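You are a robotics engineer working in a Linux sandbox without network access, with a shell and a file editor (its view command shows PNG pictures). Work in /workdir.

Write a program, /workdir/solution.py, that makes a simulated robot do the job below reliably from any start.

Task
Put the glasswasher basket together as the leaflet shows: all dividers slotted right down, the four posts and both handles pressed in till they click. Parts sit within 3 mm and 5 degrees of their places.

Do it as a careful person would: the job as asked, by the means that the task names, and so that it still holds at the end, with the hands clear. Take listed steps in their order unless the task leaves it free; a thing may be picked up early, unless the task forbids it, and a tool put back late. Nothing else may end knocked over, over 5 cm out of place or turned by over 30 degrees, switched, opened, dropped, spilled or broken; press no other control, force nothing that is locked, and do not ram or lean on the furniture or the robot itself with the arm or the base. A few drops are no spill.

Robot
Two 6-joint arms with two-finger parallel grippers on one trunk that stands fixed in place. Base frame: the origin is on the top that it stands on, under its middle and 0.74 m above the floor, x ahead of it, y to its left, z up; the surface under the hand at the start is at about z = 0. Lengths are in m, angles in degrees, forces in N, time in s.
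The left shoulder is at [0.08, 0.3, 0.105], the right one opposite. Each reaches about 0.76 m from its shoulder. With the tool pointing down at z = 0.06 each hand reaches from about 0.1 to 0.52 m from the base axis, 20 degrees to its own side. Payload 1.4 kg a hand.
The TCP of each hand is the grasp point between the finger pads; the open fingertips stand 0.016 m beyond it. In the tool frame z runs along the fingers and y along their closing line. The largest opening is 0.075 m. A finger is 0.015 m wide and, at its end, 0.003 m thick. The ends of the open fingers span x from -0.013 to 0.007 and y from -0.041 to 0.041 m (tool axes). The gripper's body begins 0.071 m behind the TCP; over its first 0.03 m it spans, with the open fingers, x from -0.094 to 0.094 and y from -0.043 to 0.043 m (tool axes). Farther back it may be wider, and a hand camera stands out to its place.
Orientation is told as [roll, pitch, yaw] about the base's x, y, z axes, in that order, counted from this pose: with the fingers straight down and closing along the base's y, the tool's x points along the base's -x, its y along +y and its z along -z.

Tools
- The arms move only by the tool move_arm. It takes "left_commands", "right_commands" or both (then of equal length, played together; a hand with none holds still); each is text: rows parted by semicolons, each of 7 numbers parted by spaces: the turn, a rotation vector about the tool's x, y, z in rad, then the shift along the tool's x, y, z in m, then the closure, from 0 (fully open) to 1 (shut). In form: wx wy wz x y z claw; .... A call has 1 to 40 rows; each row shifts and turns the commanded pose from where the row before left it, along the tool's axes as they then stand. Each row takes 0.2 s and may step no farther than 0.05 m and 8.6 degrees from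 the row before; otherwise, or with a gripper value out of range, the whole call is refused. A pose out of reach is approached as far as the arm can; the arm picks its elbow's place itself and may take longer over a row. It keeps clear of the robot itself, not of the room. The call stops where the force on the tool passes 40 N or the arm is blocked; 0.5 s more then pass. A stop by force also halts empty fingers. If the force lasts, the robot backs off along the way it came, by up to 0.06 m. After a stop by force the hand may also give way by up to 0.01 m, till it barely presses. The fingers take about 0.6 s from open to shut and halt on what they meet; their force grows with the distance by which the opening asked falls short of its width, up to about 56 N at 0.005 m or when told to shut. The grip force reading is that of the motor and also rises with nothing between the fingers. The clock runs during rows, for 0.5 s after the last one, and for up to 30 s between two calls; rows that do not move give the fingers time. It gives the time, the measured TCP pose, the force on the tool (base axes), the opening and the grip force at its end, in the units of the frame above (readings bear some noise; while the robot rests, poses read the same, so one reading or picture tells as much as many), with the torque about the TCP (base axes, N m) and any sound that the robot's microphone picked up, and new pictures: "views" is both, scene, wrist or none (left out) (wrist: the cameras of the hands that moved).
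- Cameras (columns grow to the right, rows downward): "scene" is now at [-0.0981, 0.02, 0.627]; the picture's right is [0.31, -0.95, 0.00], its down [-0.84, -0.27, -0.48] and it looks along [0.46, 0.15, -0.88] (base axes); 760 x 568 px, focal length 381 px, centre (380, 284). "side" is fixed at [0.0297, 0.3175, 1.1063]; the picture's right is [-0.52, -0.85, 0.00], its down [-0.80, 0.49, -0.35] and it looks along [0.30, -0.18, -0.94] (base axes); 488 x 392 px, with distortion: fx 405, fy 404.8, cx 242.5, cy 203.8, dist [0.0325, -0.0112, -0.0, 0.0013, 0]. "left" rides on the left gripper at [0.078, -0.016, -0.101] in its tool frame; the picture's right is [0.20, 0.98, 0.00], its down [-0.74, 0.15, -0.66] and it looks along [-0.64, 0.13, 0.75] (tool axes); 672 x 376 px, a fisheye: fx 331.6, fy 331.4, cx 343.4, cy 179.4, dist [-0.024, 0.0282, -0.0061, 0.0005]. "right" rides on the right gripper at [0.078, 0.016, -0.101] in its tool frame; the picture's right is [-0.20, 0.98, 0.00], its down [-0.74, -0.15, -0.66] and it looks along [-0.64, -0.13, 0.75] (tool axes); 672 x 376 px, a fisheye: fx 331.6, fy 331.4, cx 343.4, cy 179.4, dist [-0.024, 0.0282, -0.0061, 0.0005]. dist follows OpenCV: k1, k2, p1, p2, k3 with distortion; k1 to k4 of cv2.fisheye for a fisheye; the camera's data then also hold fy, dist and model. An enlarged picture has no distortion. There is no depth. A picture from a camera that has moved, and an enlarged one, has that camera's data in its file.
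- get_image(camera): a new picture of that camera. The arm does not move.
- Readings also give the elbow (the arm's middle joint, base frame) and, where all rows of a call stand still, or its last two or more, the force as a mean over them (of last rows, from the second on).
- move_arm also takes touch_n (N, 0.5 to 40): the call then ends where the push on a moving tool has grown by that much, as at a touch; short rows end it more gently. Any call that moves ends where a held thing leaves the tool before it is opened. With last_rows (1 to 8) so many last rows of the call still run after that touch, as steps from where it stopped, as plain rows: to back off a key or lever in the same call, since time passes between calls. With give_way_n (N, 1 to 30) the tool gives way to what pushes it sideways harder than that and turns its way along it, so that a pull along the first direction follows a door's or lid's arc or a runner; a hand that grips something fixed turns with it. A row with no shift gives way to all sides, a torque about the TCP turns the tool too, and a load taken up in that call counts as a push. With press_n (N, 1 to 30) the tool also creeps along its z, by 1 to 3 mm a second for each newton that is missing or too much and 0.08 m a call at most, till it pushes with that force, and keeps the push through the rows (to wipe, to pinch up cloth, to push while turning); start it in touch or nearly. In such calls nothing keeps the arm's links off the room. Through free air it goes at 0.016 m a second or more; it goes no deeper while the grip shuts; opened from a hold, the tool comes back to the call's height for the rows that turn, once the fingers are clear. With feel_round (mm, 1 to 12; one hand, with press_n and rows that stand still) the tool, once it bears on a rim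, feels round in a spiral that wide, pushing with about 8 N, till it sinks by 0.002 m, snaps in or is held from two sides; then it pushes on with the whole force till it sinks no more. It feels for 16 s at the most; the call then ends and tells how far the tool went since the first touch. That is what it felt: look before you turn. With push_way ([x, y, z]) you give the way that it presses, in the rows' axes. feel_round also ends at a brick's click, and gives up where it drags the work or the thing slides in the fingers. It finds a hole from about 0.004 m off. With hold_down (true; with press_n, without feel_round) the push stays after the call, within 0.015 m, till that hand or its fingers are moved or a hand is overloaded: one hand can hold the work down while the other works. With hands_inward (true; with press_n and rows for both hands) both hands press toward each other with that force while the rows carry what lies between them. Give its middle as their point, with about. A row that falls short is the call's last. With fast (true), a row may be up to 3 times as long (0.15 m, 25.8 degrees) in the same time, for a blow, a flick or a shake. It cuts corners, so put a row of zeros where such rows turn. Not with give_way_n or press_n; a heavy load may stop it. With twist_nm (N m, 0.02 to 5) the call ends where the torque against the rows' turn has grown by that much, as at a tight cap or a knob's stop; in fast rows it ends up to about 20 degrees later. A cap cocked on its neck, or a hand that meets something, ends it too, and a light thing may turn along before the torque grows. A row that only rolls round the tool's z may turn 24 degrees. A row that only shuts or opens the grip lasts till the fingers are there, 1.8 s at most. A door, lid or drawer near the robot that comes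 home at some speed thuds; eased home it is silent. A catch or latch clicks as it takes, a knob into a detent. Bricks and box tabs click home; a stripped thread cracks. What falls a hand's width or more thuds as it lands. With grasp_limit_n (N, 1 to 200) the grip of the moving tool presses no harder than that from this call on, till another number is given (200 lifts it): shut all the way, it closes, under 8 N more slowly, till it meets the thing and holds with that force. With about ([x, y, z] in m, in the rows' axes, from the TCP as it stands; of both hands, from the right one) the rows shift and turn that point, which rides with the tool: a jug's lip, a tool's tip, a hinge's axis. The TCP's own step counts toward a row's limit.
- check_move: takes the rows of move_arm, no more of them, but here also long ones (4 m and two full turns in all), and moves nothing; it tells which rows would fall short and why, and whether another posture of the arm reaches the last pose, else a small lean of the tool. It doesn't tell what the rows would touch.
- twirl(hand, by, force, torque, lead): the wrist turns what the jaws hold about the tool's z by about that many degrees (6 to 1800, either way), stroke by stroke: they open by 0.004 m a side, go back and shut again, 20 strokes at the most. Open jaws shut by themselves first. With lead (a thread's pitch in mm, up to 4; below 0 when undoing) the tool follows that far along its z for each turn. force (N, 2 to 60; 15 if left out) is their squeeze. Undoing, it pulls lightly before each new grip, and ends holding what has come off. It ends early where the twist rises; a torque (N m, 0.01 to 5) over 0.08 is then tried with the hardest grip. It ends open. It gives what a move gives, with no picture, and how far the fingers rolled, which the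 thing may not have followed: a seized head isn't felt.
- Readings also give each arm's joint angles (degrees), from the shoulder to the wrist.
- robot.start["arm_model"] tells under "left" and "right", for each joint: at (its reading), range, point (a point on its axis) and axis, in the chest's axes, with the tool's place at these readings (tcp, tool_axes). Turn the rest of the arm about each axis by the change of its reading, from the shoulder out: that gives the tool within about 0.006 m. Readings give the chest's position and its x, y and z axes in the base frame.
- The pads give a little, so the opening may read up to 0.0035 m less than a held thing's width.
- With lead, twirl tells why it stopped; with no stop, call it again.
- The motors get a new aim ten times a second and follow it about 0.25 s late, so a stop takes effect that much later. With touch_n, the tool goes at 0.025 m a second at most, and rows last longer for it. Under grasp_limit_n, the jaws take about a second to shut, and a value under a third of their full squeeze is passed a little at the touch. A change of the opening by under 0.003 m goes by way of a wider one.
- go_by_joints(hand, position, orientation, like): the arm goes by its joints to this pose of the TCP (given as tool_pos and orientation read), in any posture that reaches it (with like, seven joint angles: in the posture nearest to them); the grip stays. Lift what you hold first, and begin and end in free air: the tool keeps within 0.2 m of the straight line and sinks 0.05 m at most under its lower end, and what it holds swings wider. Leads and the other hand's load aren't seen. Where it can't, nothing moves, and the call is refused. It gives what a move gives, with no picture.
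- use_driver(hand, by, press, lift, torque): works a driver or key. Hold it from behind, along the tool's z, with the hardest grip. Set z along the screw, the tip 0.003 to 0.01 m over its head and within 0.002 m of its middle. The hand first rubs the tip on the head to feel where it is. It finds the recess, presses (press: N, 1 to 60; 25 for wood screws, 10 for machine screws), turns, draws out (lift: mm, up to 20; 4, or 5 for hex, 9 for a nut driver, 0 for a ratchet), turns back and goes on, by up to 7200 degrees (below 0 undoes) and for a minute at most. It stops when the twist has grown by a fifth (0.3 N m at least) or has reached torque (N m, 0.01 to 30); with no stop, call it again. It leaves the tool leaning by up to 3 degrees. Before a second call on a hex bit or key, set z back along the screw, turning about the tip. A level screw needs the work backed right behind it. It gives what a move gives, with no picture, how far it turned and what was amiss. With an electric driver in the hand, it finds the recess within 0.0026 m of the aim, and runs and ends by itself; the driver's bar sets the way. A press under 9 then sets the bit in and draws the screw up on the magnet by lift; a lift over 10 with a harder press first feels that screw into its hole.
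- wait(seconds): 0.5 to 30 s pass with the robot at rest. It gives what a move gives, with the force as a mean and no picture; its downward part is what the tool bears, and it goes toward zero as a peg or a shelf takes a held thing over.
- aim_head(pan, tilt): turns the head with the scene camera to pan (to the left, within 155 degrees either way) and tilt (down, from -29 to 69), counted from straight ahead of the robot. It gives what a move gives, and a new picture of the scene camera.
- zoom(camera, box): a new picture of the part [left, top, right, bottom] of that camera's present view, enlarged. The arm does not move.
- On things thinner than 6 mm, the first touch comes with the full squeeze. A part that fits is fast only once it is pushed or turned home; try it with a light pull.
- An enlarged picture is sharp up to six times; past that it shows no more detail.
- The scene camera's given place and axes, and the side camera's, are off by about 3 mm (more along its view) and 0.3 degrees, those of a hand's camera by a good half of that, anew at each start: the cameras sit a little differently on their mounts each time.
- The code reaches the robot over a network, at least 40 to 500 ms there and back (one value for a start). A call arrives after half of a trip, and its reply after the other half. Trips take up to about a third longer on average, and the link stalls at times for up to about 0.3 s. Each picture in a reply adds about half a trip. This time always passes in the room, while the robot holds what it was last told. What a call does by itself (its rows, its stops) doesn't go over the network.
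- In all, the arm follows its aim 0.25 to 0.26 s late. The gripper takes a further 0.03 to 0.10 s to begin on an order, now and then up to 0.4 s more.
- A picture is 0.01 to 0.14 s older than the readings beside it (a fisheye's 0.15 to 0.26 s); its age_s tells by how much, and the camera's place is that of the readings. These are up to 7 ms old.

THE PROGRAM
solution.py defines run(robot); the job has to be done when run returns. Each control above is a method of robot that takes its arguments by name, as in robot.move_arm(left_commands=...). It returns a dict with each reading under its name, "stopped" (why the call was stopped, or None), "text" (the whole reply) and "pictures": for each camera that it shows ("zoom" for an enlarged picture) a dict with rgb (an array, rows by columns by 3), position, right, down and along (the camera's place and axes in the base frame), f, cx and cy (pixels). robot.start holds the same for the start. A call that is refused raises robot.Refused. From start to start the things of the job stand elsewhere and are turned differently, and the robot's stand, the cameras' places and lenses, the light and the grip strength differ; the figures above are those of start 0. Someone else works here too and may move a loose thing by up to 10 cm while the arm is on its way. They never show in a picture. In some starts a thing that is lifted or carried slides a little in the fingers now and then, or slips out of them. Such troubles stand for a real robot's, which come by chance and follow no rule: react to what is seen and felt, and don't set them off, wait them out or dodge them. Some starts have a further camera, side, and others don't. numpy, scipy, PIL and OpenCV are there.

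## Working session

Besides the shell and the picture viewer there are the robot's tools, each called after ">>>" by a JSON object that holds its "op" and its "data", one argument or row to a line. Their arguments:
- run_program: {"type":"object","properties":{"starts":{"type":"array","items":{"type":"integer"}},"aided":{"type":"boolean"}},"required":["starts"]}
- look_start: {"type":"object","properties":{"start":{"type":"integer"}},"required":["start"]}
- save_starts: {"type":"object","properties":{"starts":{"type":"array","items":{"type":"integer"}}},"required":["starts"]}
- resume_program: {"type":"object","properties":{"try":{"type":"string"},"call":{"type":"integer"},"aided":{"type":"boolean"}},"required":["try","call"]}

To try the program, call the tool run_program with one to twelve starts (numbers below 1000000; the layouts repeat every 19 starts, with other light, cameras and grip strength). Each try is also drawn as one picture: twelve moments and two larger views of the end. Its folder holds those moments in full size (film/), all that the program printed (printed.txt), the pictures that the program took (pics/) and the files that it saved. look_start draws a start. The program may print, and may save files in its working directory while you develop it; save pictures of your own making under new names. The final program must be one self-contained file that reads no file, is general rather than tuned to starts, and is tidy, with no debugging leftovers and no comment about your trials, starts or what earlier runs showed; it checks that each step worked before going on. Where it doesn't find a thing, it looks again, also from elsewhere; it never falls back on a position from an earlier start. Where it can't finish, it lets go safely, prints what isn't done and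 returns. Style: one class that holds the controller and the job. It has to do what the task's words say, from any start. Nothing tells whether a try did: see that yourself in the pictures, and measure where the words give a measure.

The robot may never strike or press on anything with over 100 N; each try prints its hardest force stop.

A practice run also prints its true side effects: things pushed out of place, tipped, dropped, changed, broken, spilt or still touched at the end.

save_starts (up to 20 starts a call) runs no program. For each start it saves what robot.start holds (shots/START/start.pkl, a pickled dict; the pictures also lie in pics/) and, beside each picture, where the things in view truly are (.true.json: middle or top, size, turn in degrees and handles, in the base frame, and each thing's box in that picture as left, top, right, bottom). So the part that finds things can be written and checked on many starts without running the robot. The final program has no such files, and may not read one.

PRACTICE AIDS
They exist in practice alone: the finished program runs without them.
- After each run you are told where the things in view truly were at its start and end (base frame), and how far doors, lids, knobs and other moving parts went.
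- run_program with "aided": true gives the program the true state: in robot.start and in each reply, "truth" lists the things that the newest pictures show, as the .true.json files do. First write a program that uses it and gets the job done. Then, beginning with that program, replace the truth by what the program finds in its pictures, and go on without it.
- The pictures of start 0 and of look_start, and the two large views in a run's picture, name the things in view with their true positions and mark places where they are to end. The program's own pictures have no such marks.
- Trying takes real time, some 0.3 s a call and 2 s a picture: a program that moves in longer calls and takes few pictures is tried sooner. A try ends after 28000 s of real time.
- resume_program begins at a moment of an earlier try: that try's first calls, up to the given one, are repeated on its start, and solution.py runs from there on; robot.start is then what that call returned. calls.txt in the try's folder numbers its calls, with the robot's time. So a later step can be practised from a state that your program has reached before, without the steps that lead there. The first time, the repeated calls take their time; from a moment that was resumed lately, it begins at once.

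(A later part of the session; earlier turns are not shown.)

>>> {"op": "run_program", "data": {
  "starts": [7614,7601,9516,9500,9514,9501,9502,9505,9509,9511,9515,9535]
}}

```text
start 7614: the program ran to its end; ended at 807 s after 421 calls; force stops 0; side effects: none; picture: runs/030_start7614/film.png
truly, at the start (base frame, m): glasswasher basket middle [0.286, 0.005, 0.036], turned -91.0 degrees; long divider middle [0.356, 0.348, 0.034], turned -4.0 degrees; long divider middle [0.352, 0.298, 0.034], turned -4.0 degrees; cross divider middle [0.326, -0.274, 0.034], turned -94.0 degrees; cross divider middle [0.323, -0.319, 0.034], turned -94.0 degrees; cross divider middle [0.32, -0.364, 0.034], turned -94.0 degrees; cross divider middle [0.318, -0.409, 0.034], turned -94.0 degrees; stacking post middle [0.509, -0.285, 0.052], turned -94.0 degrees; stacking post middle [0.506, -0.33, 0.052], turned -94.0 degrees; stacking post middle [0.503, -0.375, 0.052], turned -94.0 degrees; stacking post middle [0.5, -0.42, 0.052], turned -94.0 degrees; basket handle middle [0.277, 0.424, 0.039], turned -94.0 degrees; basket handle middle [0.446, 0.411, 0.039], turned -94.0 degrees; basket handle pan middle [0.357, 0.363, 0.012], turned -94.0 degrees; basket post pan middle [0.365, -0.344, 0.012], turned -94.0 degrees; glasswasher basket leaflet middle [0.609, 0.009, 0.133], turned -89.0 degrees
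truly, at the end (base frame, m): glasswasher basket middle [0.286, 0.004, 0.036], turned -91.0 degrees; long divider middle [0.328, 0.004, 0.036], turned -91.0 degrees; long divider middle [0.243, 0.005, 0.036], turned -91.0 degrees; cross divider middle [0.283, -0.097, 0.036], turned -91.0 degrees; cross divider middle [0.284, -0.029, 0.036], turned -91.0 degrees; cross divider middle [0.288, 0.106, 0.036], turned -91.0 degrees; cross divider middle [0.287, 0.038, 0.036], turned -91.0 degrees; stacking post middle [0.42, 0.176, 0.102], turned 13.0 degrees; stacking post middle [0.414, -0.172, 0.102], turned -92.0 degrees; stacking post middle [0.151, -0.167, 0.102], turned 74.0 degrees; stacking post middle [0.158, 0.181, 0.102], turned 75.0 degrees; basket handle middle [0.282, -0.173, 0.089], turned -91.0 degrees; basket handle middle [0.289, 0.181, 0.089], turned -91.0 degrees
seated 12

start 7601: the program ran to its end; ended at 938 s after 446 calls; force stops 0; side effects: none; picture: runs/030_start7601/film.png
truly, at the start (base frame, m): glasswasher basket middle [0.294, -0.005, 0.036], turned -94.0 degrees; long divider middle [0.348, 0.349, 0.034], turned 3.0 degrees; long divider middle [0.35, 0.299, 0.034], turned 3.0 degrees; cross divider middle [0.289, -0.278, 0.034], turned -93.0 degrees; cross divider middle [0.287, -0.323, 0.034], turned -93.0 degrees; cross divider middle [0.284, -0.368, 0.034], turned -93.0 degrees; cross divider middle [0.282, -0.413, 0.034], turned -93.0 degrees; stacking post middle [0.472, -0.288, 0.052], turned -93.0 degrees; stacking post middle [0.469, -0.333, 0.052], turned -93.0 degrees; stacking post middle [0.467, -0.378, 0.052], turned -93.0 degrees; stacking post middle [0.465, -0.423, 0.052], turned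 -93.0 degrees; basket handle middle [0.259, 0.414, 0.039], turned -87.0 degrees; basket handle middle [0.429, 0.423, 0.039], turned -87.0 degrees; basket handle pan middle [0.347, 0.364, 0.012], turned -87.0 degrees; basket post pan middle [0.328, -0.348, 0.012], turned -93.0 degrees; glasswasher basket leaflet middle [0.568, -0.001, 0.133], turned -90.0 degrees
truly, at the end (base frame, m): glasswasher basket middle [0.293, -0.006, 0.036], turned -94.0 degrees; long divider middle [0.252, -0.003, 0.036], turned -94.0 degrees; long divider middle [0.336, -0.009, 0.036], turned -94.0 degrees; cross divider middle [0.286, -0.107, 0.036], turned -94.0 degrees; cross divider middle [0.296, 0.028, 0.036], turned -94.0 degrees; cross divider middle [0.292, -0.039, 0.036], turned -94.0 degrees; cross divider middle [0.301, 0.095, 0.036], turned -94.0 degrees; stacking post middle [0.437, 0.158, 0.102], turned 9.0 degrees; stacking post middle [0.15, -0.17, 0.102], turned -64.0 degrees; stacking post middle [0.175, 0.177, 0.102], turned 72.0 degrees; stacking post middle [0.412, -0.189, 0.102], turned -94.0 degrees; basket handle middle [0.281, -0.182, 0.089], turned -95.0 degrees; basket handle middle [0.306, 0.171, 0.089], turned -94.0 degrees
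seated 12

start 9516: the program ran to its end; ended at 808 s after 470 calls; force stops 0; side effects: none; picture: runs/030_start9516/film.png
truly, at the start (base frame, m): glasswasher basket middle [0.355, 0.132, 0.036], turned -142.0 degrees; long divider middle [0.643, 0.336, 0.034], turned -37.0 degrees; long divider middle [0.613, 0.296, 0.034], turned -37.0 degrees; cross divider middle [0.205, -0.097, 0.034], turned -139.0 degrees; cross divider middle [0.171, -0.126, 0.034], turned -139.0 degrees; cross divider middle [0.136, -0.155, 0.034], turned -139.0 degrees; cross divider middle [0.102, -0.185, 0.034], turned -139.0 degrees; stacking post middle [0.324, -0.236, 0.052], turned -139.0 degrees; stacking post middle [0.289, -0.265, 0.052], turned -139.0 degrees; stacking post middle [0.255, -0.294, 0.052], turned -139.0 degrees; stacking post middle [0.221, -0.324, 0.052], turned -139.0 degrees; basket handle middle [0.617, 0.443, 0.039], turned -127.0 degrees; basket handle middle [0.753, 0.341, 0.039], turned -127.0 degrees; basket post pan middle [0.181, -0.173, 0.012], turned -139.0 degrees; basket handle pan middle [0.652, 0.348, 0.012], turned -127.0 degrees; glasswasher basket leaflet middle [0.586, -0.09, 0.133], turned -134.0 degrees
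truly, at the end (base frame, m): glasswasher basket middle [0.354, 0.132, 0.036], turned -142.0 degrees; long divider middle [0.328, 0.165, 0.036], turned 38.0 degrees; long divider middle [0.38, 0.099, 0.036], turned 38.0 degrees; cross divider middle [0.433, 0.195, 0.036], turned -142.0 degrees; cross divider middle [0.38, 0.153, 0.036], turned -142.0 degrees; cross divider middle [0.327, 0.111, 0.036], turned -142.0 degrees; cross divider middle [0.274, 0.069, 0.036], turned -142.0 degrees; stacking post middle [0.409, 0.343, 0.102], turned -37.0 degrees; stacking post middle [0.572, 0.137, 0.102], turned -66.0 degrees; stacking post middle [0.136, 0.127, 0.102], turned -127.0 degrees; stacking post middle [0.299, -0.079, 0.102], turned -67.0 degrees; basket handle middle [0.493, 0.242, 0.089], turned -141.0 degrees; basket handle middle [0.215, 0.022, 0.089], turned -142.0 degrees
seated 12

start 9500: the program ran to its end; ended at 844 s after 468 calls; force stops 0; side effects: none; picture: runs/030_start9500/film.png
truly, at the start (base frame, m): glasswasher basket middle [0.302, 0.203, 0.036], turned -87.0 degrees; long divider middle [0.386, 0.543, 0.034], turned 10.0 degrees; long divider middle [0.395, 0.494, 0.034], turned 10.0 degrees; cross divider middle [0.318, -0.073, 0.034], turned -94.0 degrees; cross divider middle [0.315, -0.118, 0.034], turned -94.0 degrees; cross divider middle [0.312, -0.163, 0.034], turned -94.0 degrees; cross divider middle [0.309, -0.208, 0.034], turned -94.0 degrees; stacking post middle [0.501, -0.085, 0.052], turned -94.0 degrees; stacking post middle [0.498, -0.13, 0.052], turned -94.0 degrees; stacking post middle [0.495, -0.175, 0.052], turned -94.0 degrees; stacking post middle [0.492, -0.22, 0.052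], turned -94.0 degrees; basket handle middle [0.291, 0.598, 0.039], turned -80.0 degrees; basket handle middle [0.459, 0.626, 0.039], turned -80.0 degrees; basket post pan middle [0.356, -0.143, 0.012], turned -94.0 degrees; glasswasher basket leaflet middle [0.605, 0.2, 0.133], turned -92.0 degrees; basket handle pan middle [0.384, 0.558, 0.012], turned -80.0 degrees
truly, at the end (base frame, m): glasswasher basket middle [0.302, 0.204, 0.036], turned -87.0 degrees; long divider middle [0.345, 0.206, 0.036], turned -87.0 degrees; long divider middle [0.261, 0.202, 0.036], turned -87.0 degrees; cross divider middle [0.298, 0.305, 0.036], turned -87.0 degrees; cross divider middle [0.305, 0.17, 0.036], turned -87.0 degrees; cross divider middle [0.302, 0.237, 0.036], turned -87.0 degrees; cross divider middle [0.307, 0.103, 0.036], turned -87.0 degrees; stacking post middle [0.426, 0.384, 0.102], turned -72.0 degrees; stacking post middle [0.163, 0.371, 0.102], turned -86.0 degrees; stacking post middle [0.179, 0.024, 0.102], turned -132.0 degrees; stacking post middle [0.442, 0.036, 0.102], turned -72.0 degrees; basket handle middle [0.311, 0.027, 0.089], turned -87.0 degrees; basket handle middle [0.294, 0.381, 0.089], turned -87.0 degrees
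seated 12

start 9514: the program ran to its end; ended at 728 s after 422 calls; force stops 0; side effects: none; picture: runs/030_start9514/film.png
truly, at the start (base frame, m): glasswasher basket middle [0.286, 0.005, 0.036], turned -91.0 degrees; long divider middle [0.356, 0.348, 0.034], turned -4.0 degrees; long divider middle [0.352, 0.298, 0.034], turned -4.0 degrees; cross divider middle [0.326, -0.274, 0.034], turned -94.0 degrees; cross divider middle [0.323, -0.319, 0.034], turned -94.0 degrees; cross divider middle [0.32, -0.364, 0.034], turned -94.0 degrees; cross divider middle [0.318, -0.409, 0.034], turned -94.0 degrees; stacking post middle [0.509, -0.285, 0.052], turned -94.0 degrees; stacking post middle [0.506, -0.33, 0.052], turned -94.0 degrees; stacking post middle [0.503, -0.375, 0.052], turned -94.0 degrees; stacking post middle [0.5, -0.42, 0.052], turned -94.0 degrees; basket handle middle [0.277, 0.424, 0.039], turned -94.0 degrees; basket handle middle [0.446, 0.411, 0.039], turned -94.0 degrees; basket handle pan middle [0.357, 0.363, 0.012], turned -94.0 degrees; basket post pan middle [0.365, -0.344, 0.012], turned -94.0 degrees; glasswasher basket leaflet middle [0.609, 0.009, 0.133], turned -89.0 degrees
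truly, at the end (base frame, m): glasswasher basket middle [0.286, 0.004, 0.036], turned -91.0 degrees; long divider middle [0.328, 0.004, 0.036], turned -91.0 degrees; long divider middle [0.243, 0.005, 0.036], turned -91.0 degrees; cross divider middle [0.285, -0.029, 0.036], turned -91.0 degrees; cross divider middle [0.283, -0.096, 0.036], turned -91.0 degrees; cross divider middle [0.288, 0.106, 0.036], turned -91.0 degrees; cross divider middle [0.287, 0.038, 0.036], turned -91.0 degrees; stacking post middle [0.421, 0.176, 0.102], turned 14.0 degrees; stacking post middle [0.414, -0.172, 0.102], turned -91.0 degrees; stacking post middle [0.151, -0.167, 0.102], turned 74.0 degrees; stacking post middle [0.158, 0.181, 0.102], turned 74.0 degrees; basket handle middle [0.282, -0.172, 0.089], turned -91.0 degrees; basket handle middle [0.289, 0.181, 0.089], turned -91.0 degrees
Setback: the basket is not where it was
seated 12

start 9501: the program ran to its end; ended at 761 s after 446 calls; force stops 0; side effects: none; picture: runs/030_start9501/film.png
truly, at the start (base frame, m): glasswasher basket middle [0.294, -0.005, 0.036], turned -94.0 degrees; long divider middle [0.348, 0.349, 0.034], turned 3.0 degrees; long divider middle [0.35, 0.299, 0.034], turned 3.0 degrees; cross divider middle [0.289, -0.278, 0.034], turned -93.0 degrees; cross divider middle [0.287, -0.323, 0.034], turned -93.0 degrees; cross divider middle [0.284, -0.368, 0.034], turned -93.0 degrees; cross divider middle [0.282, -0.413, 0.034], turned -93.0 degrees; stacking post middle [0.472, -0.288, 0.052], turned -93.0 degrees; stacking post middle [0.469, -0.333, 0.052], turned -93.0 degrees; stacking post middle [0.467, -0.378, 0.052], turned -93.0 degrees; stacking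 post middle [0.465, -0.423, 0.052], turned -93.0 degrees; basket handle middle [0.259, 0.414, 0.039], turned -87.0 degrees; basket handle middle [0.429, 0.423, 0.039], turned -87.0 degrees; basket handle pan middle [0.347, 0.364, 0.012], turned -87.0 degrees; basket post pan middle [0.328, -0.348, 0.012], turned -93.0 degrees; glasswasher basket leaflet middle [0.568, -0.001, 0.133], turned -90.0 degrees
truly, at the end (base frame, m): glasswasher basket middle [0.294, -0.005, 0.036], turned -94.0 degrees; long divider middle [0.336, -0.008, 0.036], turned -94.0 degrees; long divider middle [0.252, -0.002, 0.036], turned -94.0 degrees; cross divider middle [0.297, 0.029, 0.036], turned -94.0 degrees; cross divider middle [0.291, -0.039, 0.036], turned -94.0 degrees; cross divider middle [0.287, -0.106, 0.036], turned -94.0 degrees; cross divider middle [0.301, 0.096, 0.036], turned -94.0 degrees; stacking post middle [0.437, 0.159, 0.102], turned 9.0 degrees; stacking post middle [0.15, -0.169, 0.102], turned -63.0 degrees; stacking post middle [0.175, 0.178, 0.102], turned 71.0 degrees; stacking post middle [0.413, -0.188, 0.102], turned -94.0 degrees; basket handle middle [0.281, -0.182, 0.089], turned -94.0 degrees; basket handle middle [0.306, 0.171, 0.089], turned -94.0 degrees
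seated 12

start 9502: the program ran to its end; ended at 858 s after 438 calls; force stops 0; side effects: none; picture: runs/030_start9502/film.png
truly, at the start (base frame, m): glasswasher basket middle [0.311, -0.005, 0.036], turned -92.0 degrees; long divider middle [0.401, 0.347, 0.034], turned -7.0 degrees; long divider middle [0.395, 0.297, 0.034], turned -7.0 degrees; cross divider middle [0.33, -0.268, 0.034], turned -90.0 degrees; cross divider middle [0.33, -0.313, 0.034], turned -90.0 degrees; cross divider middle [0.33, -0.358, 0.034], turned -90.0 degrees; cross divider middle [0.33, -0.403, 0.034], turned -90.0 degrees; stacking post middle [0.513, -0.268, 0.052], turned -90.0 degrees; stacking post middle [0.513, -0.313, 0.052], turned -90.0 degrees; stacking post middle [0.513, -0.358, 0.052], turned -90.0 degrees; stacking post middle [0.513, -0.403, 0.052], turned -90.0 degrees; basket handle middle [0.324, 0.426, 0.039], turned -97.0 degrees; basket handle middle [0.493, 0.407, 0.039], turned -97.0 degrees; basket post pan middle [0.373, -0.336, 0.012], turned -90.0 degrees; basket handle pan middle [0.403, 0.362, 0.012], turned -97.0 degrees; glasswasher basket leaflet middle [0.625, 0.012, 0.133], turned -90.0 degrees
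truly, at the end (base frame, m): glasswasher basket middle [0.309, -0.005, 0.036], turned -92.0 degrees; long divider middle [0.351, -0.007, 0.036], turned -92.0 degrees; long divider middle [0.267, -0.003, 0.036], turned -92.0 degrees; cross divider middle [0.307, -0.038, 0.036], turned -92.0 degrees; cross divider middle [0.31, 0.029, 0.036], turned -92.0 degrees; cross divider middle [0.313, 0.096, 0.036], turned -92.0 degrees; cross divider middle [0.305, -0.106, 0.036], turned -92.0 degrees; stacking post middle [0.185, 0.174, 0.102], turned 13.0 degrees; stacking post middle [0.171, -0.174, 0.102], turned 12.0 degrees; stacking post middle [0.434, -0.184, 0.102], turned -93.0 degrees; stacking post middle [0.448, 0.164, 0.102], turned -32.0 degrees; basket handle middle [0.302, -0.182, 0.089], turned -92.0 degrees; basket handle middle [0.316, 0.172, 0.089], turned -92.0 degrees
seated 12

start 9505: the program ran to its end; ended at 828 s after 453 calls; force stops 0; side effects: none; picture: runs/030_start9505/film.png
truly, at the start (base frame, m): glasswasher basket middle [0.351, 0.009, 0.036], turned -94.0 degrees; long divider middle [0.352, 0.338, 0.034], turned 1.0 degrees; long divider middle [0.352, 0.288, 0.034], turned 1.0 degrees; cross divider middle [0.307, -0.272, 0.034], turned -94.0 degrees; cross divider middle [0.304, -0.317, 0.034], turned -94.0 degrees; cross divider middle [0.302, -0.362, 0.034], turned -94.0 degrees; cross divider middle [0.299, -0.407, 0.034], turned -94.0 degrees; stacking post middle [0.49, -0.284, 0.052], turned -94.0 degrees; stacking post middle [0.487, -0.329, 0.052], turned -94.0 degrees; stacking post middle [0.484, -0.374, 0.052], turned -94.0 degrees; stacking post middle [0.481, -0.419, 0.052],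 turned -94.0 degrees; basket handle middle [0.266, 0.406, 0.039], turned -89.0 degrees; basket handle middle [0.436, 0.409, 0.039], turned -89.0 degrees; basket handle pan middle [0.351, 0.353, 0.012], turned -89.0 degrees; basket post pan middle [0.346, -0.342, 0.012], turned -94.0 degrees; glasswasher basket leaflet middle [0.627, 0.015, 0.133], turned -91.0 degrees
truly, at the end (base frame, m): glasswasher basket middle [0.35, 0.009, 0.036], turned -94.0 degrees; long divider middle [0.392, 0.006, 0.036], turned -94.0 degrees; long divider middle [0.307, 0.012, 0.036], turned -94.0 degrees; cross divider middle [0.343, -0.092, 0.036], turned -94.0 degrees; cross divider middle [0.356, 0.11, 0.036], turned -94.0 degrees; cross divider middle [0.347, -0.025, 0.036], turned -94.0 degrees; cross divider middle [0.352, 0.043, 0.036], turned -94.0 degrees; stacking post middle [0.493, 0.174, 0.102], turned -20.0 degrees; stacking post middle [0.207, -0.156, 0.102], turned -94.0 degrees; stacking post middle [0.23, 0.191, 0.102], turned 72.0 degrees; stacking post middle [0.469, -0.174, 0.102], turned -93.0 degrees; basket handle middle [0.338, -0.168, 0.089], turned -94.0 degrees; basket handle middle [0.362, 0.185, 0.089], turned -94.0 degrees
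seated 12

start 9509: the program ran to its end; ended at 769 s after 432 calls; force stops 0; side effects: none; picture: runs/030_start9509/film.png
truly, at the start (base frame, m): glasswasher basket middle [0.328, 0.215, 0.036], turned -87.0 degrees; long divider middle [0.353, 0.545, 0.034], turned 7.0 degrees; long divider middle [0.359, 0.495, 0.034], turned 7.0 degrees; cross divider middle [0.309, -0.063, 0.034], turned -91.0 degrees; cross divider middle [0.308, -0.108, 0.034], turned -91.0 degrees; cross divider middle [0.308, -0.153, 0.034], turned -91.0 degrees; cross divider middle [0.307, -0.198, 0.034], turned -91.0 degrees; stacking post middle [0.492, -0.065, 0.052], turned -91.0 degrees; stacking post middle [0.491, -0.11, 0.052], turned -91.0 degrees; stacking post middle [0.491, -0.155, 0.052], turned -91.0 degrees; stacking post middle [0.49, -0.2, 0.052], turned -91.0 degrees; basket handle middle [0.26, 0.605, 0.039], turned -83.0 degrees; basket handle middle [0.429, 0.624, 0.039], turned -83.0 degrees; basket post pan middle [0.351, -0.131, 0.012], turned -91.0 degrees; glasswasher basket leaflet middle [0.616, 0.209, 0.133], turned -88.0 degrees; basket handle pan middle [0.351, 0.56, 0.012], turned -83.0 degrees
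truly, at the end (base frame, m): glasswasher basket middle [0.328, 0.214, 0.036], turned -87.0 degrees; long divider middle [0.37, 0.217, 0.036], turned -87.0 degrees; long divider middle [0.286, 0.212, 0.036], turned -87.0 degrees; cross divider middle [0.33, 0.18, 0.036], turned -87.0 degrees; cross divider middle [0.323, 0.315, 0.036], turned -87.0 degrees; cross divider middle [0.326, 0.248, 0.036], turned -87.0 degrees; cross divider middle [0.333, 0.113, 0.036], turned -87.0 degrees; stacking post middle [0.449, 0.395, 0.102], turned -41.0 degrees; stacking post middle [0.187, 0.381, 0.102], turned 49.0 degrees; stacking post middle [0.206, 0.033, 0.102], turned -87.0 degrees; stacking post middle [0.468, 0.048, 0.102], turned -147.0 degrees; basket handle middle [0.337, 0.038, 0.089], turned -87.0 degrees; basket handle middle [0.318, 0.391, 0.089], turned -87.0 degrees
seated 12

start 9511: the program ran to its end; ended at 828 s after 415 calls; force stops 0; side effects: none; picture: runs/030_start9511/film.png
truly, at the start (base frame, m): glasswasher basket middle [0.269, 0.034, 0.036], turned 6.0 degrees; long divider middle [0.363, 0.345, 0.034], turned -1.0 degrees; long divider middle [0.362, 0.295, 0.034], turned -1.0 degrees; cross divider middle [0.356, -0.277, 0.034], turned -92.0 degrees; cross divider middle [0.354, -0.322, 0.034], turned -92.0 degrees; cross divider middle [0.352, -0.367, 0.034], turned -92.0 degrees; cross divider middle [0.35, -0.412, 0.034], turned -92.0 degrees; stacking post middle [0.539, -0.285, 0.052], turned -92.0 degrees; stacking post middle [0.537, -0.33, 0.052], turned -92.0 degrees; stacking post middle [0.535, -0.375, 0.052], turned -92.0 degrees; stacking post middle [0.533, -0.42, 0.052], turned -92.0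 degrees; basket handle middle [0.279, 0.416, 0.039], turned -91.0 degrees; basket handle middle [0.449, 0.414, 0.039], turned -91.0 degrees; basket handle pan middle [0.363, 0.36, 0.012], turned -91.0 degrees; basket post pan middle [0.396, -0.346, 0.012], turned -92.0 degrees; glasswasher basket leaflet middle [0.624, 0.015, 0.133], turned -91.0 degrees
truly, at the end (base frame, m): glasswasher basket middle [0.269, 0.033, 0.036], turned 6.0 degrees; long divider middle [0.264, 0.075, 0.036], turned 6.0 degrees; long divider middle [0.273, -0.008, 0.036], turned 6.0 degrees; cross divider middle [0.235, 0.029, 0.036], turned 6.0 degrees; cross divider middle [0.369, 0.044, 0.036], turned 6.0 degrees; cross divider middle [0.168, 0.022, 0.036], turned 6.0 degrees; cross divider middle [0.302, 0.037, 0.036], turned 6.0 degrees; stacking post middle [0.456, -0.078, 0.102], turned -84.0 degrees; stacking post middle [0.081, 0.145, 0.102], turned 6.0 degrees; stacking post middle [0.11, -0.116, 0.102], turned 21.0 degrees; stacking post middle [0.427, 0.183, 0.102], turned -23.0 degrees; basket handle middle [0.445, 0.053, 0.089], turned -174.0 degrees; basket handle middle [0.093, 0.014, 0.089], turned -174.0 degrees
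seated 12

start 9515: the program ran to its end; ended at 851 s after 474 calls; force stops 0; side effects: none; picture: runs/030_start9515/film.png
truly, at the start (base frame, m): glasswasher basket middle [0.306, -0.01, 0.036], turned -89.0 degrees; long divider middle [0.375, 0.338, 0.034], turned -3.0 degrees; long divider middle [0.372, 0.288, 0.034], turned -3.0 degrees; cross divider middle [0.349, -0.273, 0.034], turned -93.0 degrees; cross divider middle [0.347, -0.318, 0.034], turned -93.0 degrees; cross divider middle [0.344, -0.363, 0.034], turned -93.0 degrees; cross divider middle [0.341, -0.408, 0.034], turned -93.0 degrees; stacking post middle [0.532, -0.284, 0.052], turned -93.0 degrees; stacking post middle [0.529, -0.328, 0.052], turned -93.0 degrees; stacking post middle [0.527, -0.373, 0.052], turned -93.0 degrees; stacking post middle [0.524, -0.418, 0.052], turned -93.0 degrees; basket handle middle [0.294, 0.412, 0.039], turned -93.0 degrees; basket handle middle [0.463, 0.403, 0.039], turned -93.0 degrees; basket handle pan middle [0.376, 0.353, 0.012], turned -93.0 degrees; basket post pan middle [0.388, -0.343, 0.012], turned -93.0 degrees; glasswasher basket leaflet middle [0.629, 0.002, 0.133], turned -90.0 degrees
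truly, at the end (base frame, m): glasswasher basket middle [0.307, -0.01, 0.036], turned -89.0 degrees; long divider middle [0.265, -0.011, 0.036], turned -89.0 degrees; long divider middle [0.349, -0.01, 0.036], turned -89.0 degrees; cross divider middle [0.307, -0.044, 0.036], turned -89.0 degrees; cross divider middle [0.309, -0.112, 0.036], turned -89.0 degrees; cross divider middle [0.305, 0.09, 0.036], turned -89.0 degrees; cross divider middle [0.306, 0.024, 0.036], turned -89.0 degrees; stacking post middle [0.172, 0.161, 0.102], turned 1.0 degrees; stacking post middle [0.178, -0.187, 0.102], turned -88.0 degrees; stacking post middle [0.435, 0.166, 0.102], turned 0.0 degrees; stacking post middle [0.441, -0.182, 0.102], turned -89.0 degrees; basket handle middle [0.304, 0.167, 0.089], turned -89.0 degrees; basket handle middle [0.309, -0.187, 0.089], turned -89.0 degrees
seated 12

start 9535: the program ran to its end; ended at 740 s after 429 calls; force stops 0; side effects: none; picture: runs/030_start9535/film.png
truly, at the start (base frame, m): glasswasher basket middle [0.355, 0.132, 0.036], turned -142.0 degrees; long divider middle [0.643, 0.336, 0.034], turned -37.0 degrees; long divider middle [0.613, 0.296, 0.034], turned -37.0 degrees; cross divider middle [0.205, -0.097, 0.034], turned -139.0 degrees; cross divider middle [0.171, -0.126, 0.034], turned -139.0 degrees; cross divider middle [0.136, -0.155, 0.034], turned -139.0 degrees; cross divider middle [0.102, -0.185, 0.034], turned -139.0 degrees; stacking post middle [0.324, -0.236, 0.052], turned -139.0 degrees; stacking post middle [0.289, -0.265, 0.052], turned -139.0 degrees; stacking post middle [0.255, -0.294, 0.052], turned -139.0 degrees; stacking post middle [0.221, -0.324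, 0.052], turned -139.0 degrees; basket handle middle [0.617, 0.443, 0.039], turned -127.0 degrees; basket handle middle [0.753, 0.341, 0.039], turned -127.0 degrees; basket post pan middle [0.181, -0.173, 0.012], turned -139.0 degrees; basket handle pan middle [0.652, 0.348, 0.012], turned -127.0 degrees; glasswasher basket leaflet middle [0.586, -0.09, 0.133], turned -134.0 degrees
truly, at the end (base frame, m): glasswasher basket middle [0.355, 0.132, 0.036], turned -142.0 degrees; long divider middle [0.329, 0.165, 0.036], turned 38.0 degrees; long divider middle [0.381, 0.099, 0.036], turned 38.0 degrees; cross divider middle [0.328, 0.111, 0.036], turned -142.0 degrees; cross divider middle [0.381, 0.153, 0.036], turned -142.0 degrees; cross divider middle [0.434, 0.195, 0.036], turned -142.0 degrees; cross divider middle [0.275, 0.069, 0.036], turned -142.0 degrees; stacking post middle [0.409, 0.343, 0.102], turned -52.0 degrees; stacking post middle [0.573, 0.137, 0.102], turned -126.0 degrees; stacking post middle [0.137, 0.127, 0.102], turned -126.0 degrees; stacking post middle [0.3, -0.079, 0.102], turned -67.0 degrees; basket handle middle [0.493, 0.242, 0.089], turned -141.0 degrees; basket handle middle [0.216, 0.022, 0.089], turned -142.0 degrees
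seated 12
```

```bash
cd /workdir && cp -r src src_022 && grep -n -B14 -A22 "PRINT Setback" runs/030_start9514/log.txt | cut -c1-230
```

```text
345-  #215 l t=371 n=2 p [257.2 444.8 107.8] lag [ 0.34 -0.38 -4.64] [-0.47 -0.33  0.06] F [-0.7, -0.7, 0.4] w 0.0356 q [-66. -38. 151.  27.  33. -54.]  
346-  #216 l t=372 n=1 p [257.2 445.2 103.1] lag [-0.08 -1.01 -2.56] [-0.32 -0.4   0.03] F [0.1, -0.6, 1.0] w 0.0356 q [-66. -36. 151.  27.  33. -54.]  
347-  #217 l t=373 n=1 p [257.  445.5 103.2] lag [-0.23 -1.75 -1.39] [-0.28 -0.42 -0.08] F [0.8, -1.5, 0.3] w 0.0356 q [-66. -36. 151.  27.  33. -54.]  
348-  #218 l t=374 n=1 p [257.  445.5 103.4] lag [-0.44 -2.4  -0.4 ] [-0.21 -0.34 -0.17] F [0.9, 0.4, -0.7] w 0.0356 q [-66. -36. 151.  27.  33. -54.]  
349-   fit 105 handle q=0.68 [0.68] [212] [-0.  -0.3  0.  -0.8 -0.1  0.5] cpu 0.36
350-  hand [-7.08  2.05  1.25] [ 16.6  -19.35 -12.66] e [-1.3  0.6  0.8  2.5  0.2  0.8  4.3 -0.2 -0.5  0.2 -1.4  0.3 -1.8 -0.7  1.1]
351-  #220 l t=376 n=3 p [279.6 440.1  87.3] lag [ 0.02 -1.15 -4.13] [ 0.14 -0.19 -0.06] F [-2.0, 0.6, 2.1] w 0.0356 q [-59. -34. 156.  12.  37. -44.]  
352-  #221 l t=377 n=1 p [279.9 440.9  84.6] lag [ 0.05 -0.69 -4.92] [ 0.29  0.11 -0.01] F [-0.8, 0.1, 1.9] w 0.0356 q [-59. -34. 156.  11.  37. -44.]  
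353-  #222 l t=379 n=0 p [280.7 440.8  84.6] lag [-0.77 -0.57 -4.9 ] [-0.03  0.34  0.17] F [-1.8, 0.2, 2.3] w 0.0131 q [-58. -34. 157.  10.  37. -44.]  
354-lift #222 left
355-  #223 l t=381 n=6 p [279.5 439.1 120.8] lag [0.42 1.15 3.91] [ 0.55 -0.3   0.1 ] F [1.1, -0.6, -2.7] w 0.0131 q [-58. -37. 149.  22.  37. -44.]  
356-install #223 left 
357-  #224 l t=389 n=33 p [ 275.4 -186.4  177.5] lag [-1.59 -2.69 -0.41] [-1.11 -0.36  0.16] F [1.1, -0.8, 0.6] w 0.0130 q [ 80.  43.  47.  62. 150.  64.]  
358-   fit 106 basket q=0.59 [0.59] [164] [ 0.   0.1  0.  -0.1  0.1 -0.1] cpu 0.32
359: * PRINT Setback: the basket is not where it was
360-recover #225
361-  #226 l t=391 n=1 p [ 276.  -185.8  176. ] lag [-0.6 -0.6  1.5] [-0.26 -0.13 -0.04] F [0.2, 3.8, -2.7] w 0.0130 q [ 80.  43.  48.  62. 150.  63.]  
362-lift #226 left
363-  #227 l t=393 n=6 p [ 276.  -183.5  224.9] lag [-0.58 -2.89 -2.42] [0.67 0.08 0.04] F [0.4, -1.8, 1.5] w 0.0130 q [ 80.  51.  21.  79. 150.  63.]  
364-park #227 left
365-  route cpu 2.2
366-  #229 l t=405 n=40 p [284.7 321.8 477.9] lag [-2.12  0.54  5.76] [ 1.03 -1.68 -0.14] F [0.1, -0.8, -0.4] w 0.0130 q [-18. -33.  75.  55.  71.  -5.]  
367-park #229 right
368-   fit 107 basket q=0.93 [0.93] [1158] [-0.   0.   0.  -0.  -0.  -0.2] cpu 0.08
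369-install #230 left 
370-  #231 l t=411 n=27 p [ 275.2 -184.9  181.5] lag [-1.32 -4.34 -4.62] [-0.32 -0.78  0.03] F [0.2, 2.2, 0.2] w 0.0130 q [ 80.  43.  47.  63. 149.  64.]  
371-   fit 108 basket q=0.55 [0.55] [162] [-0.   0.1 -0.  -0.1  0.  -0. ] cpu 0.38
372-enter #232 left [-177.    0.   56.]
373-   fit 109 basket q=0.10 [0.1] [11] [  0.    0.1   0.3   0.5 -14.1   0.4] cpu 0.29
374-   fit 110 handle q=0.71 [0.   0.54 0.89] [0, 109, 193] [ 0.3  0.6  0.2  8.5 -0.3 -3.9] [-0.1 -0.5  0.1  0.4  0.7  2.6] cpu 0.59
375-  hand [5.37 0.88 0.95] [ 19.23  16.77 -16.56] e [-0.9  0.2  0.8  2.8 -0.2  1.1  3.8 -0.  -1.3  0.8 -1.2 -0.3 -1.4 -0.1 -0. ]
376-  #235 l t=417 n=12 p [ 278.7 -190.2  152.2] lag [2.18 0.1  8.15] [-1.39 -0.95  0.14] F [0.3, -5.9, 1.0] w 0.0130 q [ 79.  44.  52.  57. 150.  64.]  
377-   fit 111 basket q=1.00 [1.] [22] [ 0.1  0.1 -0.  -0.2  0.2 -0.3] cpu 0.06
378-   fit 112 handle q=0.72 [0.   0.59 0.87] [0, 109, 127] [ 0.5  0.3 -0.1  1.4 -1.4 -2.4] [ 0.1 -0.5 -0.   0.7  0.3  2.1] cpu 0.49
379-  hand [5.02 1.14 0.59] [ 16.67  16.16 -16.58] e [-0.7  0.2  1.   2.6 -0.4  1.1  3.6  0.1 -1.2  0.7 -1.2 -0.5 -1.4 -0.  -0.1]
380- * align [[-5.7, 0.8, 19.1], [-5.7, -0.2, 17.1]] lean 1.6
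381-  #238 l t=421 n=14 p [ 283.2 -188.2  154. ] lag [ 2.2  -0.22  9.97] [-1.76 -0.75  0.52] F [-0.6, -6.1, 1.5] w 0.0130 q [ 79.  42.  55.  54. 150.  63.]  
```

```bash
cd /workdir/dev && OMP_NUM_THREADS=1 python3 margins.py 030 2>&1 | cut -c1-220 | tail -50; cat margins.py | head -60
```

```text
long entry 030_start7601 post 7 #309
long entry 030_start9516 post 7 #426
long [(2, 5), (3, 18), (4, 1)]
cross [(2, 2), (3, 43), (4, 4)]
handle [(2, 7), (3, 14), (4, 4)]
post [(2, 16), (3, 22), (4, 6), (5, 1), (6, 2), (7, 2)]
start7601 21 basket 0.63 [0.63] [769] find_basket
start7601 22 basket 0.65 [0.65] [768] fit
start7601 23 basket 0.64 [0.64] [768] fit
start7614 107 basket 0.30 [0.3] [8] fit
start7614 114 handle 0.65 [0.   0.58 0.73] [0, 79, 139] fit
start7614 115 handle 0.64 [0.   0.58 0.72] [0, 79, 138] hand
start9500 148 post 0.59 [0.77 0.31 0.73] [35, 51, 316] fit
start9500 149 post 0.58 [0.72 0.33 0.73] [36, 52, 315] hand
start9500 151 post 0.54 [0.55 0.15 0.69] [11, 18, 293] fit
start9500 152 post 0.54 [0.55 0.15 0.68] [11, 18, 294] hand
start9500 154 post 0.49 [0.35 0.05 0.64] [9, 14, 290] fit
start9500 155 post 0.48 [0.35 0.   0.65] [9, 14, 289] hand
start9500 157 post 0.66 [0.15 0.59 0.75] [4, 22, 295] fit
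start9500 158 post 0.66 [0.15 0.58 0.75] [4, 24, 293] hand
start9501 21 basket 0.65 [0.65] [784] find_basket
start9501 22 basket 0.63 [0.63] [784] fit
start9501 23 basket 0.64 [0.64] [784] fit
start9501 62 cross 0.15 [0.15] [101] plan
start9501 79 cross 0.13 [0.13] [102] plan
start9501 123 basket 0.66 [0.66] [29] fit
start9501 124 handle 0.64 [0.4  0.65 0.69] [11, 79, 110] fit
start9501 125 handle 0.64 [0.4  0.66 0.69] [11, 79, 109] hand
start9514 106 basket 0.59 [0.59] [164] *
start9514 108 basket 0.55 [0.55] [162] enter
start9514 109 basket 0.10 [0.1] [11] fit
start9514 113 basket 0.35 [0.35] [9] fit
start9514 116 basket 0.15 [0.15] [3] fit
start9514 117 handle 0.64 [0.   0.53 0.77] [0, 76, 125] fit
start9514 118 handle 0.64 [0.   0.51 0.78] [0, 76, 126] hand
start9515 21 basket 0.66 [0.66] [797] find_basket
start9515 22 basket 0.66 [0.66] [797] fit
start9515 23 basket 0.66 [0.66] [797] fit
start9516 148 post 0.66 [0.72 0.44 0.81] [57, 97, 968] fit
start9516 149 post 0.66 [0.71 0.45 0.81] [59, 105, 968] hand
start9516 157 post 0.56 [0.4  0.5  0.73] [30, 86, 796] fit
start9516 158 post 0.58 [0.42 0.53 0.73] [31, 85, 796] hand
start9535 147 post 0.61 [0.55 0.5  0.77] [33, 104, 832] fit
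start9535 148 post 0.62 [0.55 0.51 0.77] [33, 106, 834] hand
start9535 150 post 0.61 [0.41 0.51 0.79] [22, 93, 802] fit
start9535 151 post 0.60 [0.36 0.53 0.79] [22, 93, 799] hand
[(np.float64(1.3), '030_start7614', 'cross divider'), (np.float64(1.3), '030_start9515', 'cross divider'), (np.float64(1.5), '030_start9535', 'long divider'), (np.float64(1.7), '030_start9515', 'cross divider')]
[(8.6, '030_start9516', '444'), (8.8, '030_start9500', '284'), (10.3, '030_start9501', '270'), (10.7, '030_start9535', '241'), (11.1, '030_start9535', '276')]
import sys,glob,re,collections,numpy as np
E=collections.defaultdict(list); low=[]; insp=[]; sett=collections.Counter(); F=[]
for f in sorted(sum((glob.glob('/workdir/runs/%s*/log.txt'%a) for a in sys.argv[1:]),[])):
    L=open(f).readlines(); kind=None; run=f.split('/')[-2]
    for i,l in enumerate(L):
        if l.startswith('fetch'): kind=l.split()[2]
        if l.startswith('enter'):
            n=0
            for x in L[i+1:]:
                if re.match(r'[a-z]',x): break
                n+=x.startswith(' * align')
            E[kind].append(n)
            if n>=7: print('long entry',run,kind,n,l.split()[1])
        m=re.match(r'   fit (\d+) (\S+).* q=(\S+) (\[.*?\]) (\[.*?\])',l)
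        if m and float(m[3])<.68 and i>25: low.append((run[4:],m[1],m[2],m[3],m[4],m[5],L[i+1].split()[0]))
        m=re.match(r' \* align inspect (.*) \d (\[\[.*)',l)
        if m: insp.append((np.abs(eval(m[2])).max(),run,m[1]))
        m=re.match(r'  #(\d+) .* F (\[.*?\])',l)
        if m: F.append((round(float(np.linalg.norm(eval(m[2]))),1),run,m[1]))
for k in E: print(k,sorted(collections.Counter(E[k]).items()))
for x in low: print(*x)
print(sorted(insp)[-4:]); print(sorted(F)[-5:])
```

```bash
cd /workdir && grep -E "^(fetch|install|calibrate|  hand|  plan)" runs/030_start9514/log.txt | awk '/^(fetch|install|calibrate|  plan)/{print; n=0; next} {if(n++<1) print}' | cut -c1-200
```

```text
calibrate #18 left
  hand [5.29 3.53 2.07] [ 7.57 19.25 -3.14] e [-0.7  0.8  0.7  2.   0.8  0.9  2.5  0.2  0.7  0.7  1.4  0.2 -0.4  0.5 -0.1]
calibrate #21 right
  hand [-3.19  2.94  2.29] [  7.04 -14.09  -3.11] e [-0.3  0.5  0.5  1.5 -0.2 -1.2  1.9 -0.5  0.5 -0.2  1.2  0.4 -0.2 -0.5 -0.1]
fetch #24 long divider 
  plan left (0,44,20) cost 2.6 [358.84 348.47   4.18] to [  0.  -42.2   6. ]  cpu 1.8
  hand [-1.79  6.01  1.96] [ 0.3  -4.45 -7.56] e [-0.6  1.4  1.   2.2  0.2  1.3  3.7  0.3  0.3  0.2 -0.8 -0.7 -0.6  0.6  0.1]
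install #32 left 
  hand [5.56 4.08 1.74] [ 4.5  19.07 -8.96] e [-0.6  1.4  0.8  2.6  0.3  1.1  3.8  0.5 -0.1  0.1 -1.4 -0.8 -1.4  0.   0.3]
fetch #55 long divider 
  plan left (0,44,20) cost 2.6 [355.16 299.33   4.21] to [ 0.  42.2  6. ]  cpu 1.1
  hand [-0.87  6.04  1.85] [-0.51  0.27 -7.15] e [-0.7  1.7  0.3  2.8 -0.   1.3  3.9  0.5 -0.5  0.1 -1.8 -0.7 -1.1  0.5  0.2]
install #64 left 
  hand [6.15 3.34 2.  ] [  9.98  22.99 -10.27] e [-0.8  1.8  0.4  2.7  0.   1.3  4.2  0.6 -0.5  0.1 -1.9 -0.7 -0.8  0.6  0.1]
fetch #86 cross divider 
  plan right (9,44,30) cost 5.0 [ 321.97 -365.68    4.  ] to [101.4   0.    6. ]  cpu 3.4
  hand [1.22 3.67 2.63] [ 1.72  4.45 -7.87] e [-0.6  0.7  1.   1.5 -1.  -1.2  2.8 -0.3  0.2 -0.2 -0.7  0.3 -0.1 -1.  -0.2]
install #97 right 
  hand [-5.67  2.54  2.43] [  7.19 -16.1  -12.25] e [-0.7  1.8  1.1  1.4 -1.  -1.4  3.2 -0.3  0.2 -0.5 -1.3  0.2  0.9 -0.4 -0.4]
fetch #119 cross divider 
  plan right (0,44,20) cost 5.0 [ 324.94 -320.86    4.  ] to [-101.4    0.     6. ]  cpu 3.2
  hand [1.04 4.11 2.55] [ 0.11  0.22 -5.02] e [-1.   2.6  0.2  1.6 -1.2 -1.4  3.3 -0.3 -0.  -0.1 -1.3 -0.3  1.2 -0.2 -0.4]
install #127 right 
  hand [-3.52  3.64  2.5 ] [  2.54 -13.37  -6.53] e [-1.   2.6  0.1  1.7 -1.1 -1.5  3.3 -0.4 -0.2 -0.1 -1.5 -0.2  1.2 -0.3 -0.3]
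fetch #149 cross divider 
  plan right (0,44,20) cost 4.2 [ 328.   -275.89    3.99] to [-33.8   0.    6. ]  cpu 2.2
  hand [0.03 4.29 2.6 ] [-0.39 -3.78 -4.65] e [-1.   2.8 -0.2  1.8 -1.2 -1.4  3.3 -0.5 -0.3 -0.1 -1.6 -0.3  1.3 -0.3 -0.3]
install #158 right 
  hand [-4.11  3.51  2.45] [  5.23 -15.48  -7.25] e [-1.1  2.7  0.1  1.7 -1.2 -1.6  3.5 -0.4 -0.2 -0.1 -1.5 -0.4  1.2 -0.2 -0.4]
fetch #180 cross divider 
  plan right (0,44,20) cost 3.8 [ 319.08 -410.82    3.9 ] to [33.8  0.   6. ]  cpu 1.1
  hand [2.37 3.14 2.8 ] [ 2.94  7.62 -5.7 ] e [-1.   2.1  0.4  1.6 -1.2 -1.5  3.4 -0.  -0.2 -0.3 -1.3 -0.2  1.1 -0.1 -0.4]
install #189 right 
  hand [-4.8  3.1  2.5] [  5.89 -15.63  -8.9 ] e [-1.   2.1  0.3  1.8 -1.1 -1.5  3.4 -0.1 -0.3 -0.3 -1.4 -0.1  1.1 -0.2 -0.4]
fetch #211 handle 
  plan left (16,63,63) cost 15.1 [278.87 425.04   5.64] to [-177.    0.   56.]  cpu 0.9
  hand [-7.04  2.42  1.29] [ 15.41 -18.85 -13.72] e [-1.2  0.6  0.8  2.7  0.3  0.7  4.2 -0.1 -0.5  0.2 -1.3  0.2 -1.8 -0.7  1. ]
install #223 left 
install #230 left 
  hand [5.37 0.88 0.95] [ 19.23  16.77 -16.56] e [-0.9  0.2  0.8  2.8 -0.2  1.1  3.8 -0.  -1.3  0.8 -1.2 -0.3 -1.4 -0.1 -0. ]
fetch #252 handle 
  plan left (16,63,10) cost 8.4 [448.5  411.83   5.56] to [177.   0.  56.]  cpu 0.5
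  hand [-1.75  6.81  2.07] [ 2.01 -8.11 -4.18] e [-0.7  1.   1.4  2.5  0.1  1.2  4.1  0.7 -0.5  1.1 -0.3 -0.6 -2.4 -0.2 -2.4]
install #264 left 
  hand [2.98 5.51 1.98] [ 1.53  9.91 -4.52] e [-0.4  1.   0.2  2.7  0.1  1.3  3.5  0.7 -1.   0.8 -0.5 -0.9 -1.5 -0.2 -1.8]
fetch #282 post 
  plan right (0,76,60) cost 8.3 [ 510.3  -286.98    6.15] to [ 174.  -131.5   56. ]  cpu 2.9
  hand [-2.43  5.11  2.22] [  4.66  -3.88 -15.96] e [-1.   2.3  0.4  1.7 -1.1 -1.5  3.1 -0.2 -0.1 -0.2 -1.5 -0.3  0.2 -0.4  0.2]
install #291 right 
  hand [-3.6   1.49  2.77] [  9.94  -9.83 -19.16] e [-0.9  2.1  0.7  1.9 -1.5 -1.5  3.5 -0.3 -0.  -0.5 -1.7 -0.   0.8 -0.9 -0.4]
fetch #313 post 
  plan right (0,76,30) cost 6.0 [ 501.18 -421.64    5.93] to [174.  131.5  56. ]  cpu 2.2
  hand [1.65 5.13 2.07] [-1.92  3.61 -6.12] e [-0.9  2.   0.6  1.7 -1.1 -1.2  3.3 -0.5 -0.2 -0.6 -1.6  0.   0.7 -1.3 -0.3]
install #325 right 
  hand [-5.27  0.07  2.54] [ 16.34 -16.76 -16.16] e [-0.8  1.9  0.6  1.7 -0.9 -1.3  3.3 -0.4 -0.  -0.5 -1.3  0.1  0.7 -1.4 -0.4]
fetch #347 post 
  plan right (0,76,30) cost 5.9 [ 503.93 -376.59    5.98] to [-174.   131.5   56. ]  cpu 1.7
  hand [1.15 5.33 2.2 ] [-2.12  1.54 -5.22] e [-0.8  2.2  0.5  1.6 -1.  -1.4  3.2 -0.4 -0.1 -0.4 -1.5  0.1  0.2 -1.4 -0.4]
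install #361 right 
  hand [-3.14  1.99  2.32] [  5.63 -11.79  -6.45] e [-0.9  2.1  0.   1.9 -1.  -1.4  3.  -0.3 -0.4 -0.2 -1.6 -0.2  0.4 -0.6 -0.4]
fetch #382 post 
  plan right (0,61,20) cost 2.1 [ 506.6  -331.57    6.  ] to [-174.  -131.5   56. ]  cpu 0.9
  hand [0.61 4.14 2.57] [-0.51 -1.08 -5.59] e [-0.8  2.   0.1  1.9 -0.9 -1.4  3.1 -0.3 -0.5 -0.1 -1.5 -0.1 -0.  -0.5 -0.4]
install #392 right 
  hand [-1.74  4.39  2.38] [-0.86 -7.42 -6.13] e [-0.8  2.1  0.   2.  -0.9 -1.3  3.  -0.2 -0.7 -0.2 -1.6  0.1 -0.1 -0.5 -0.4]
```

```bash
cd /workdir/dev && OMP_NUM_THREADS=1 python3 refit.py 030_start9514 106 110 030_start9500 154 && cd .. && grep -n "" /dev/null
```

```text
106 0.5853658536585366 0.5853658536585366 [0.59]
110 0.7092842892158108 0.7092842892158108 [0.   0.54 0.89]
154 0.48632032667876585 0.48632032667876585 [0.35 0.05 0.64]
```

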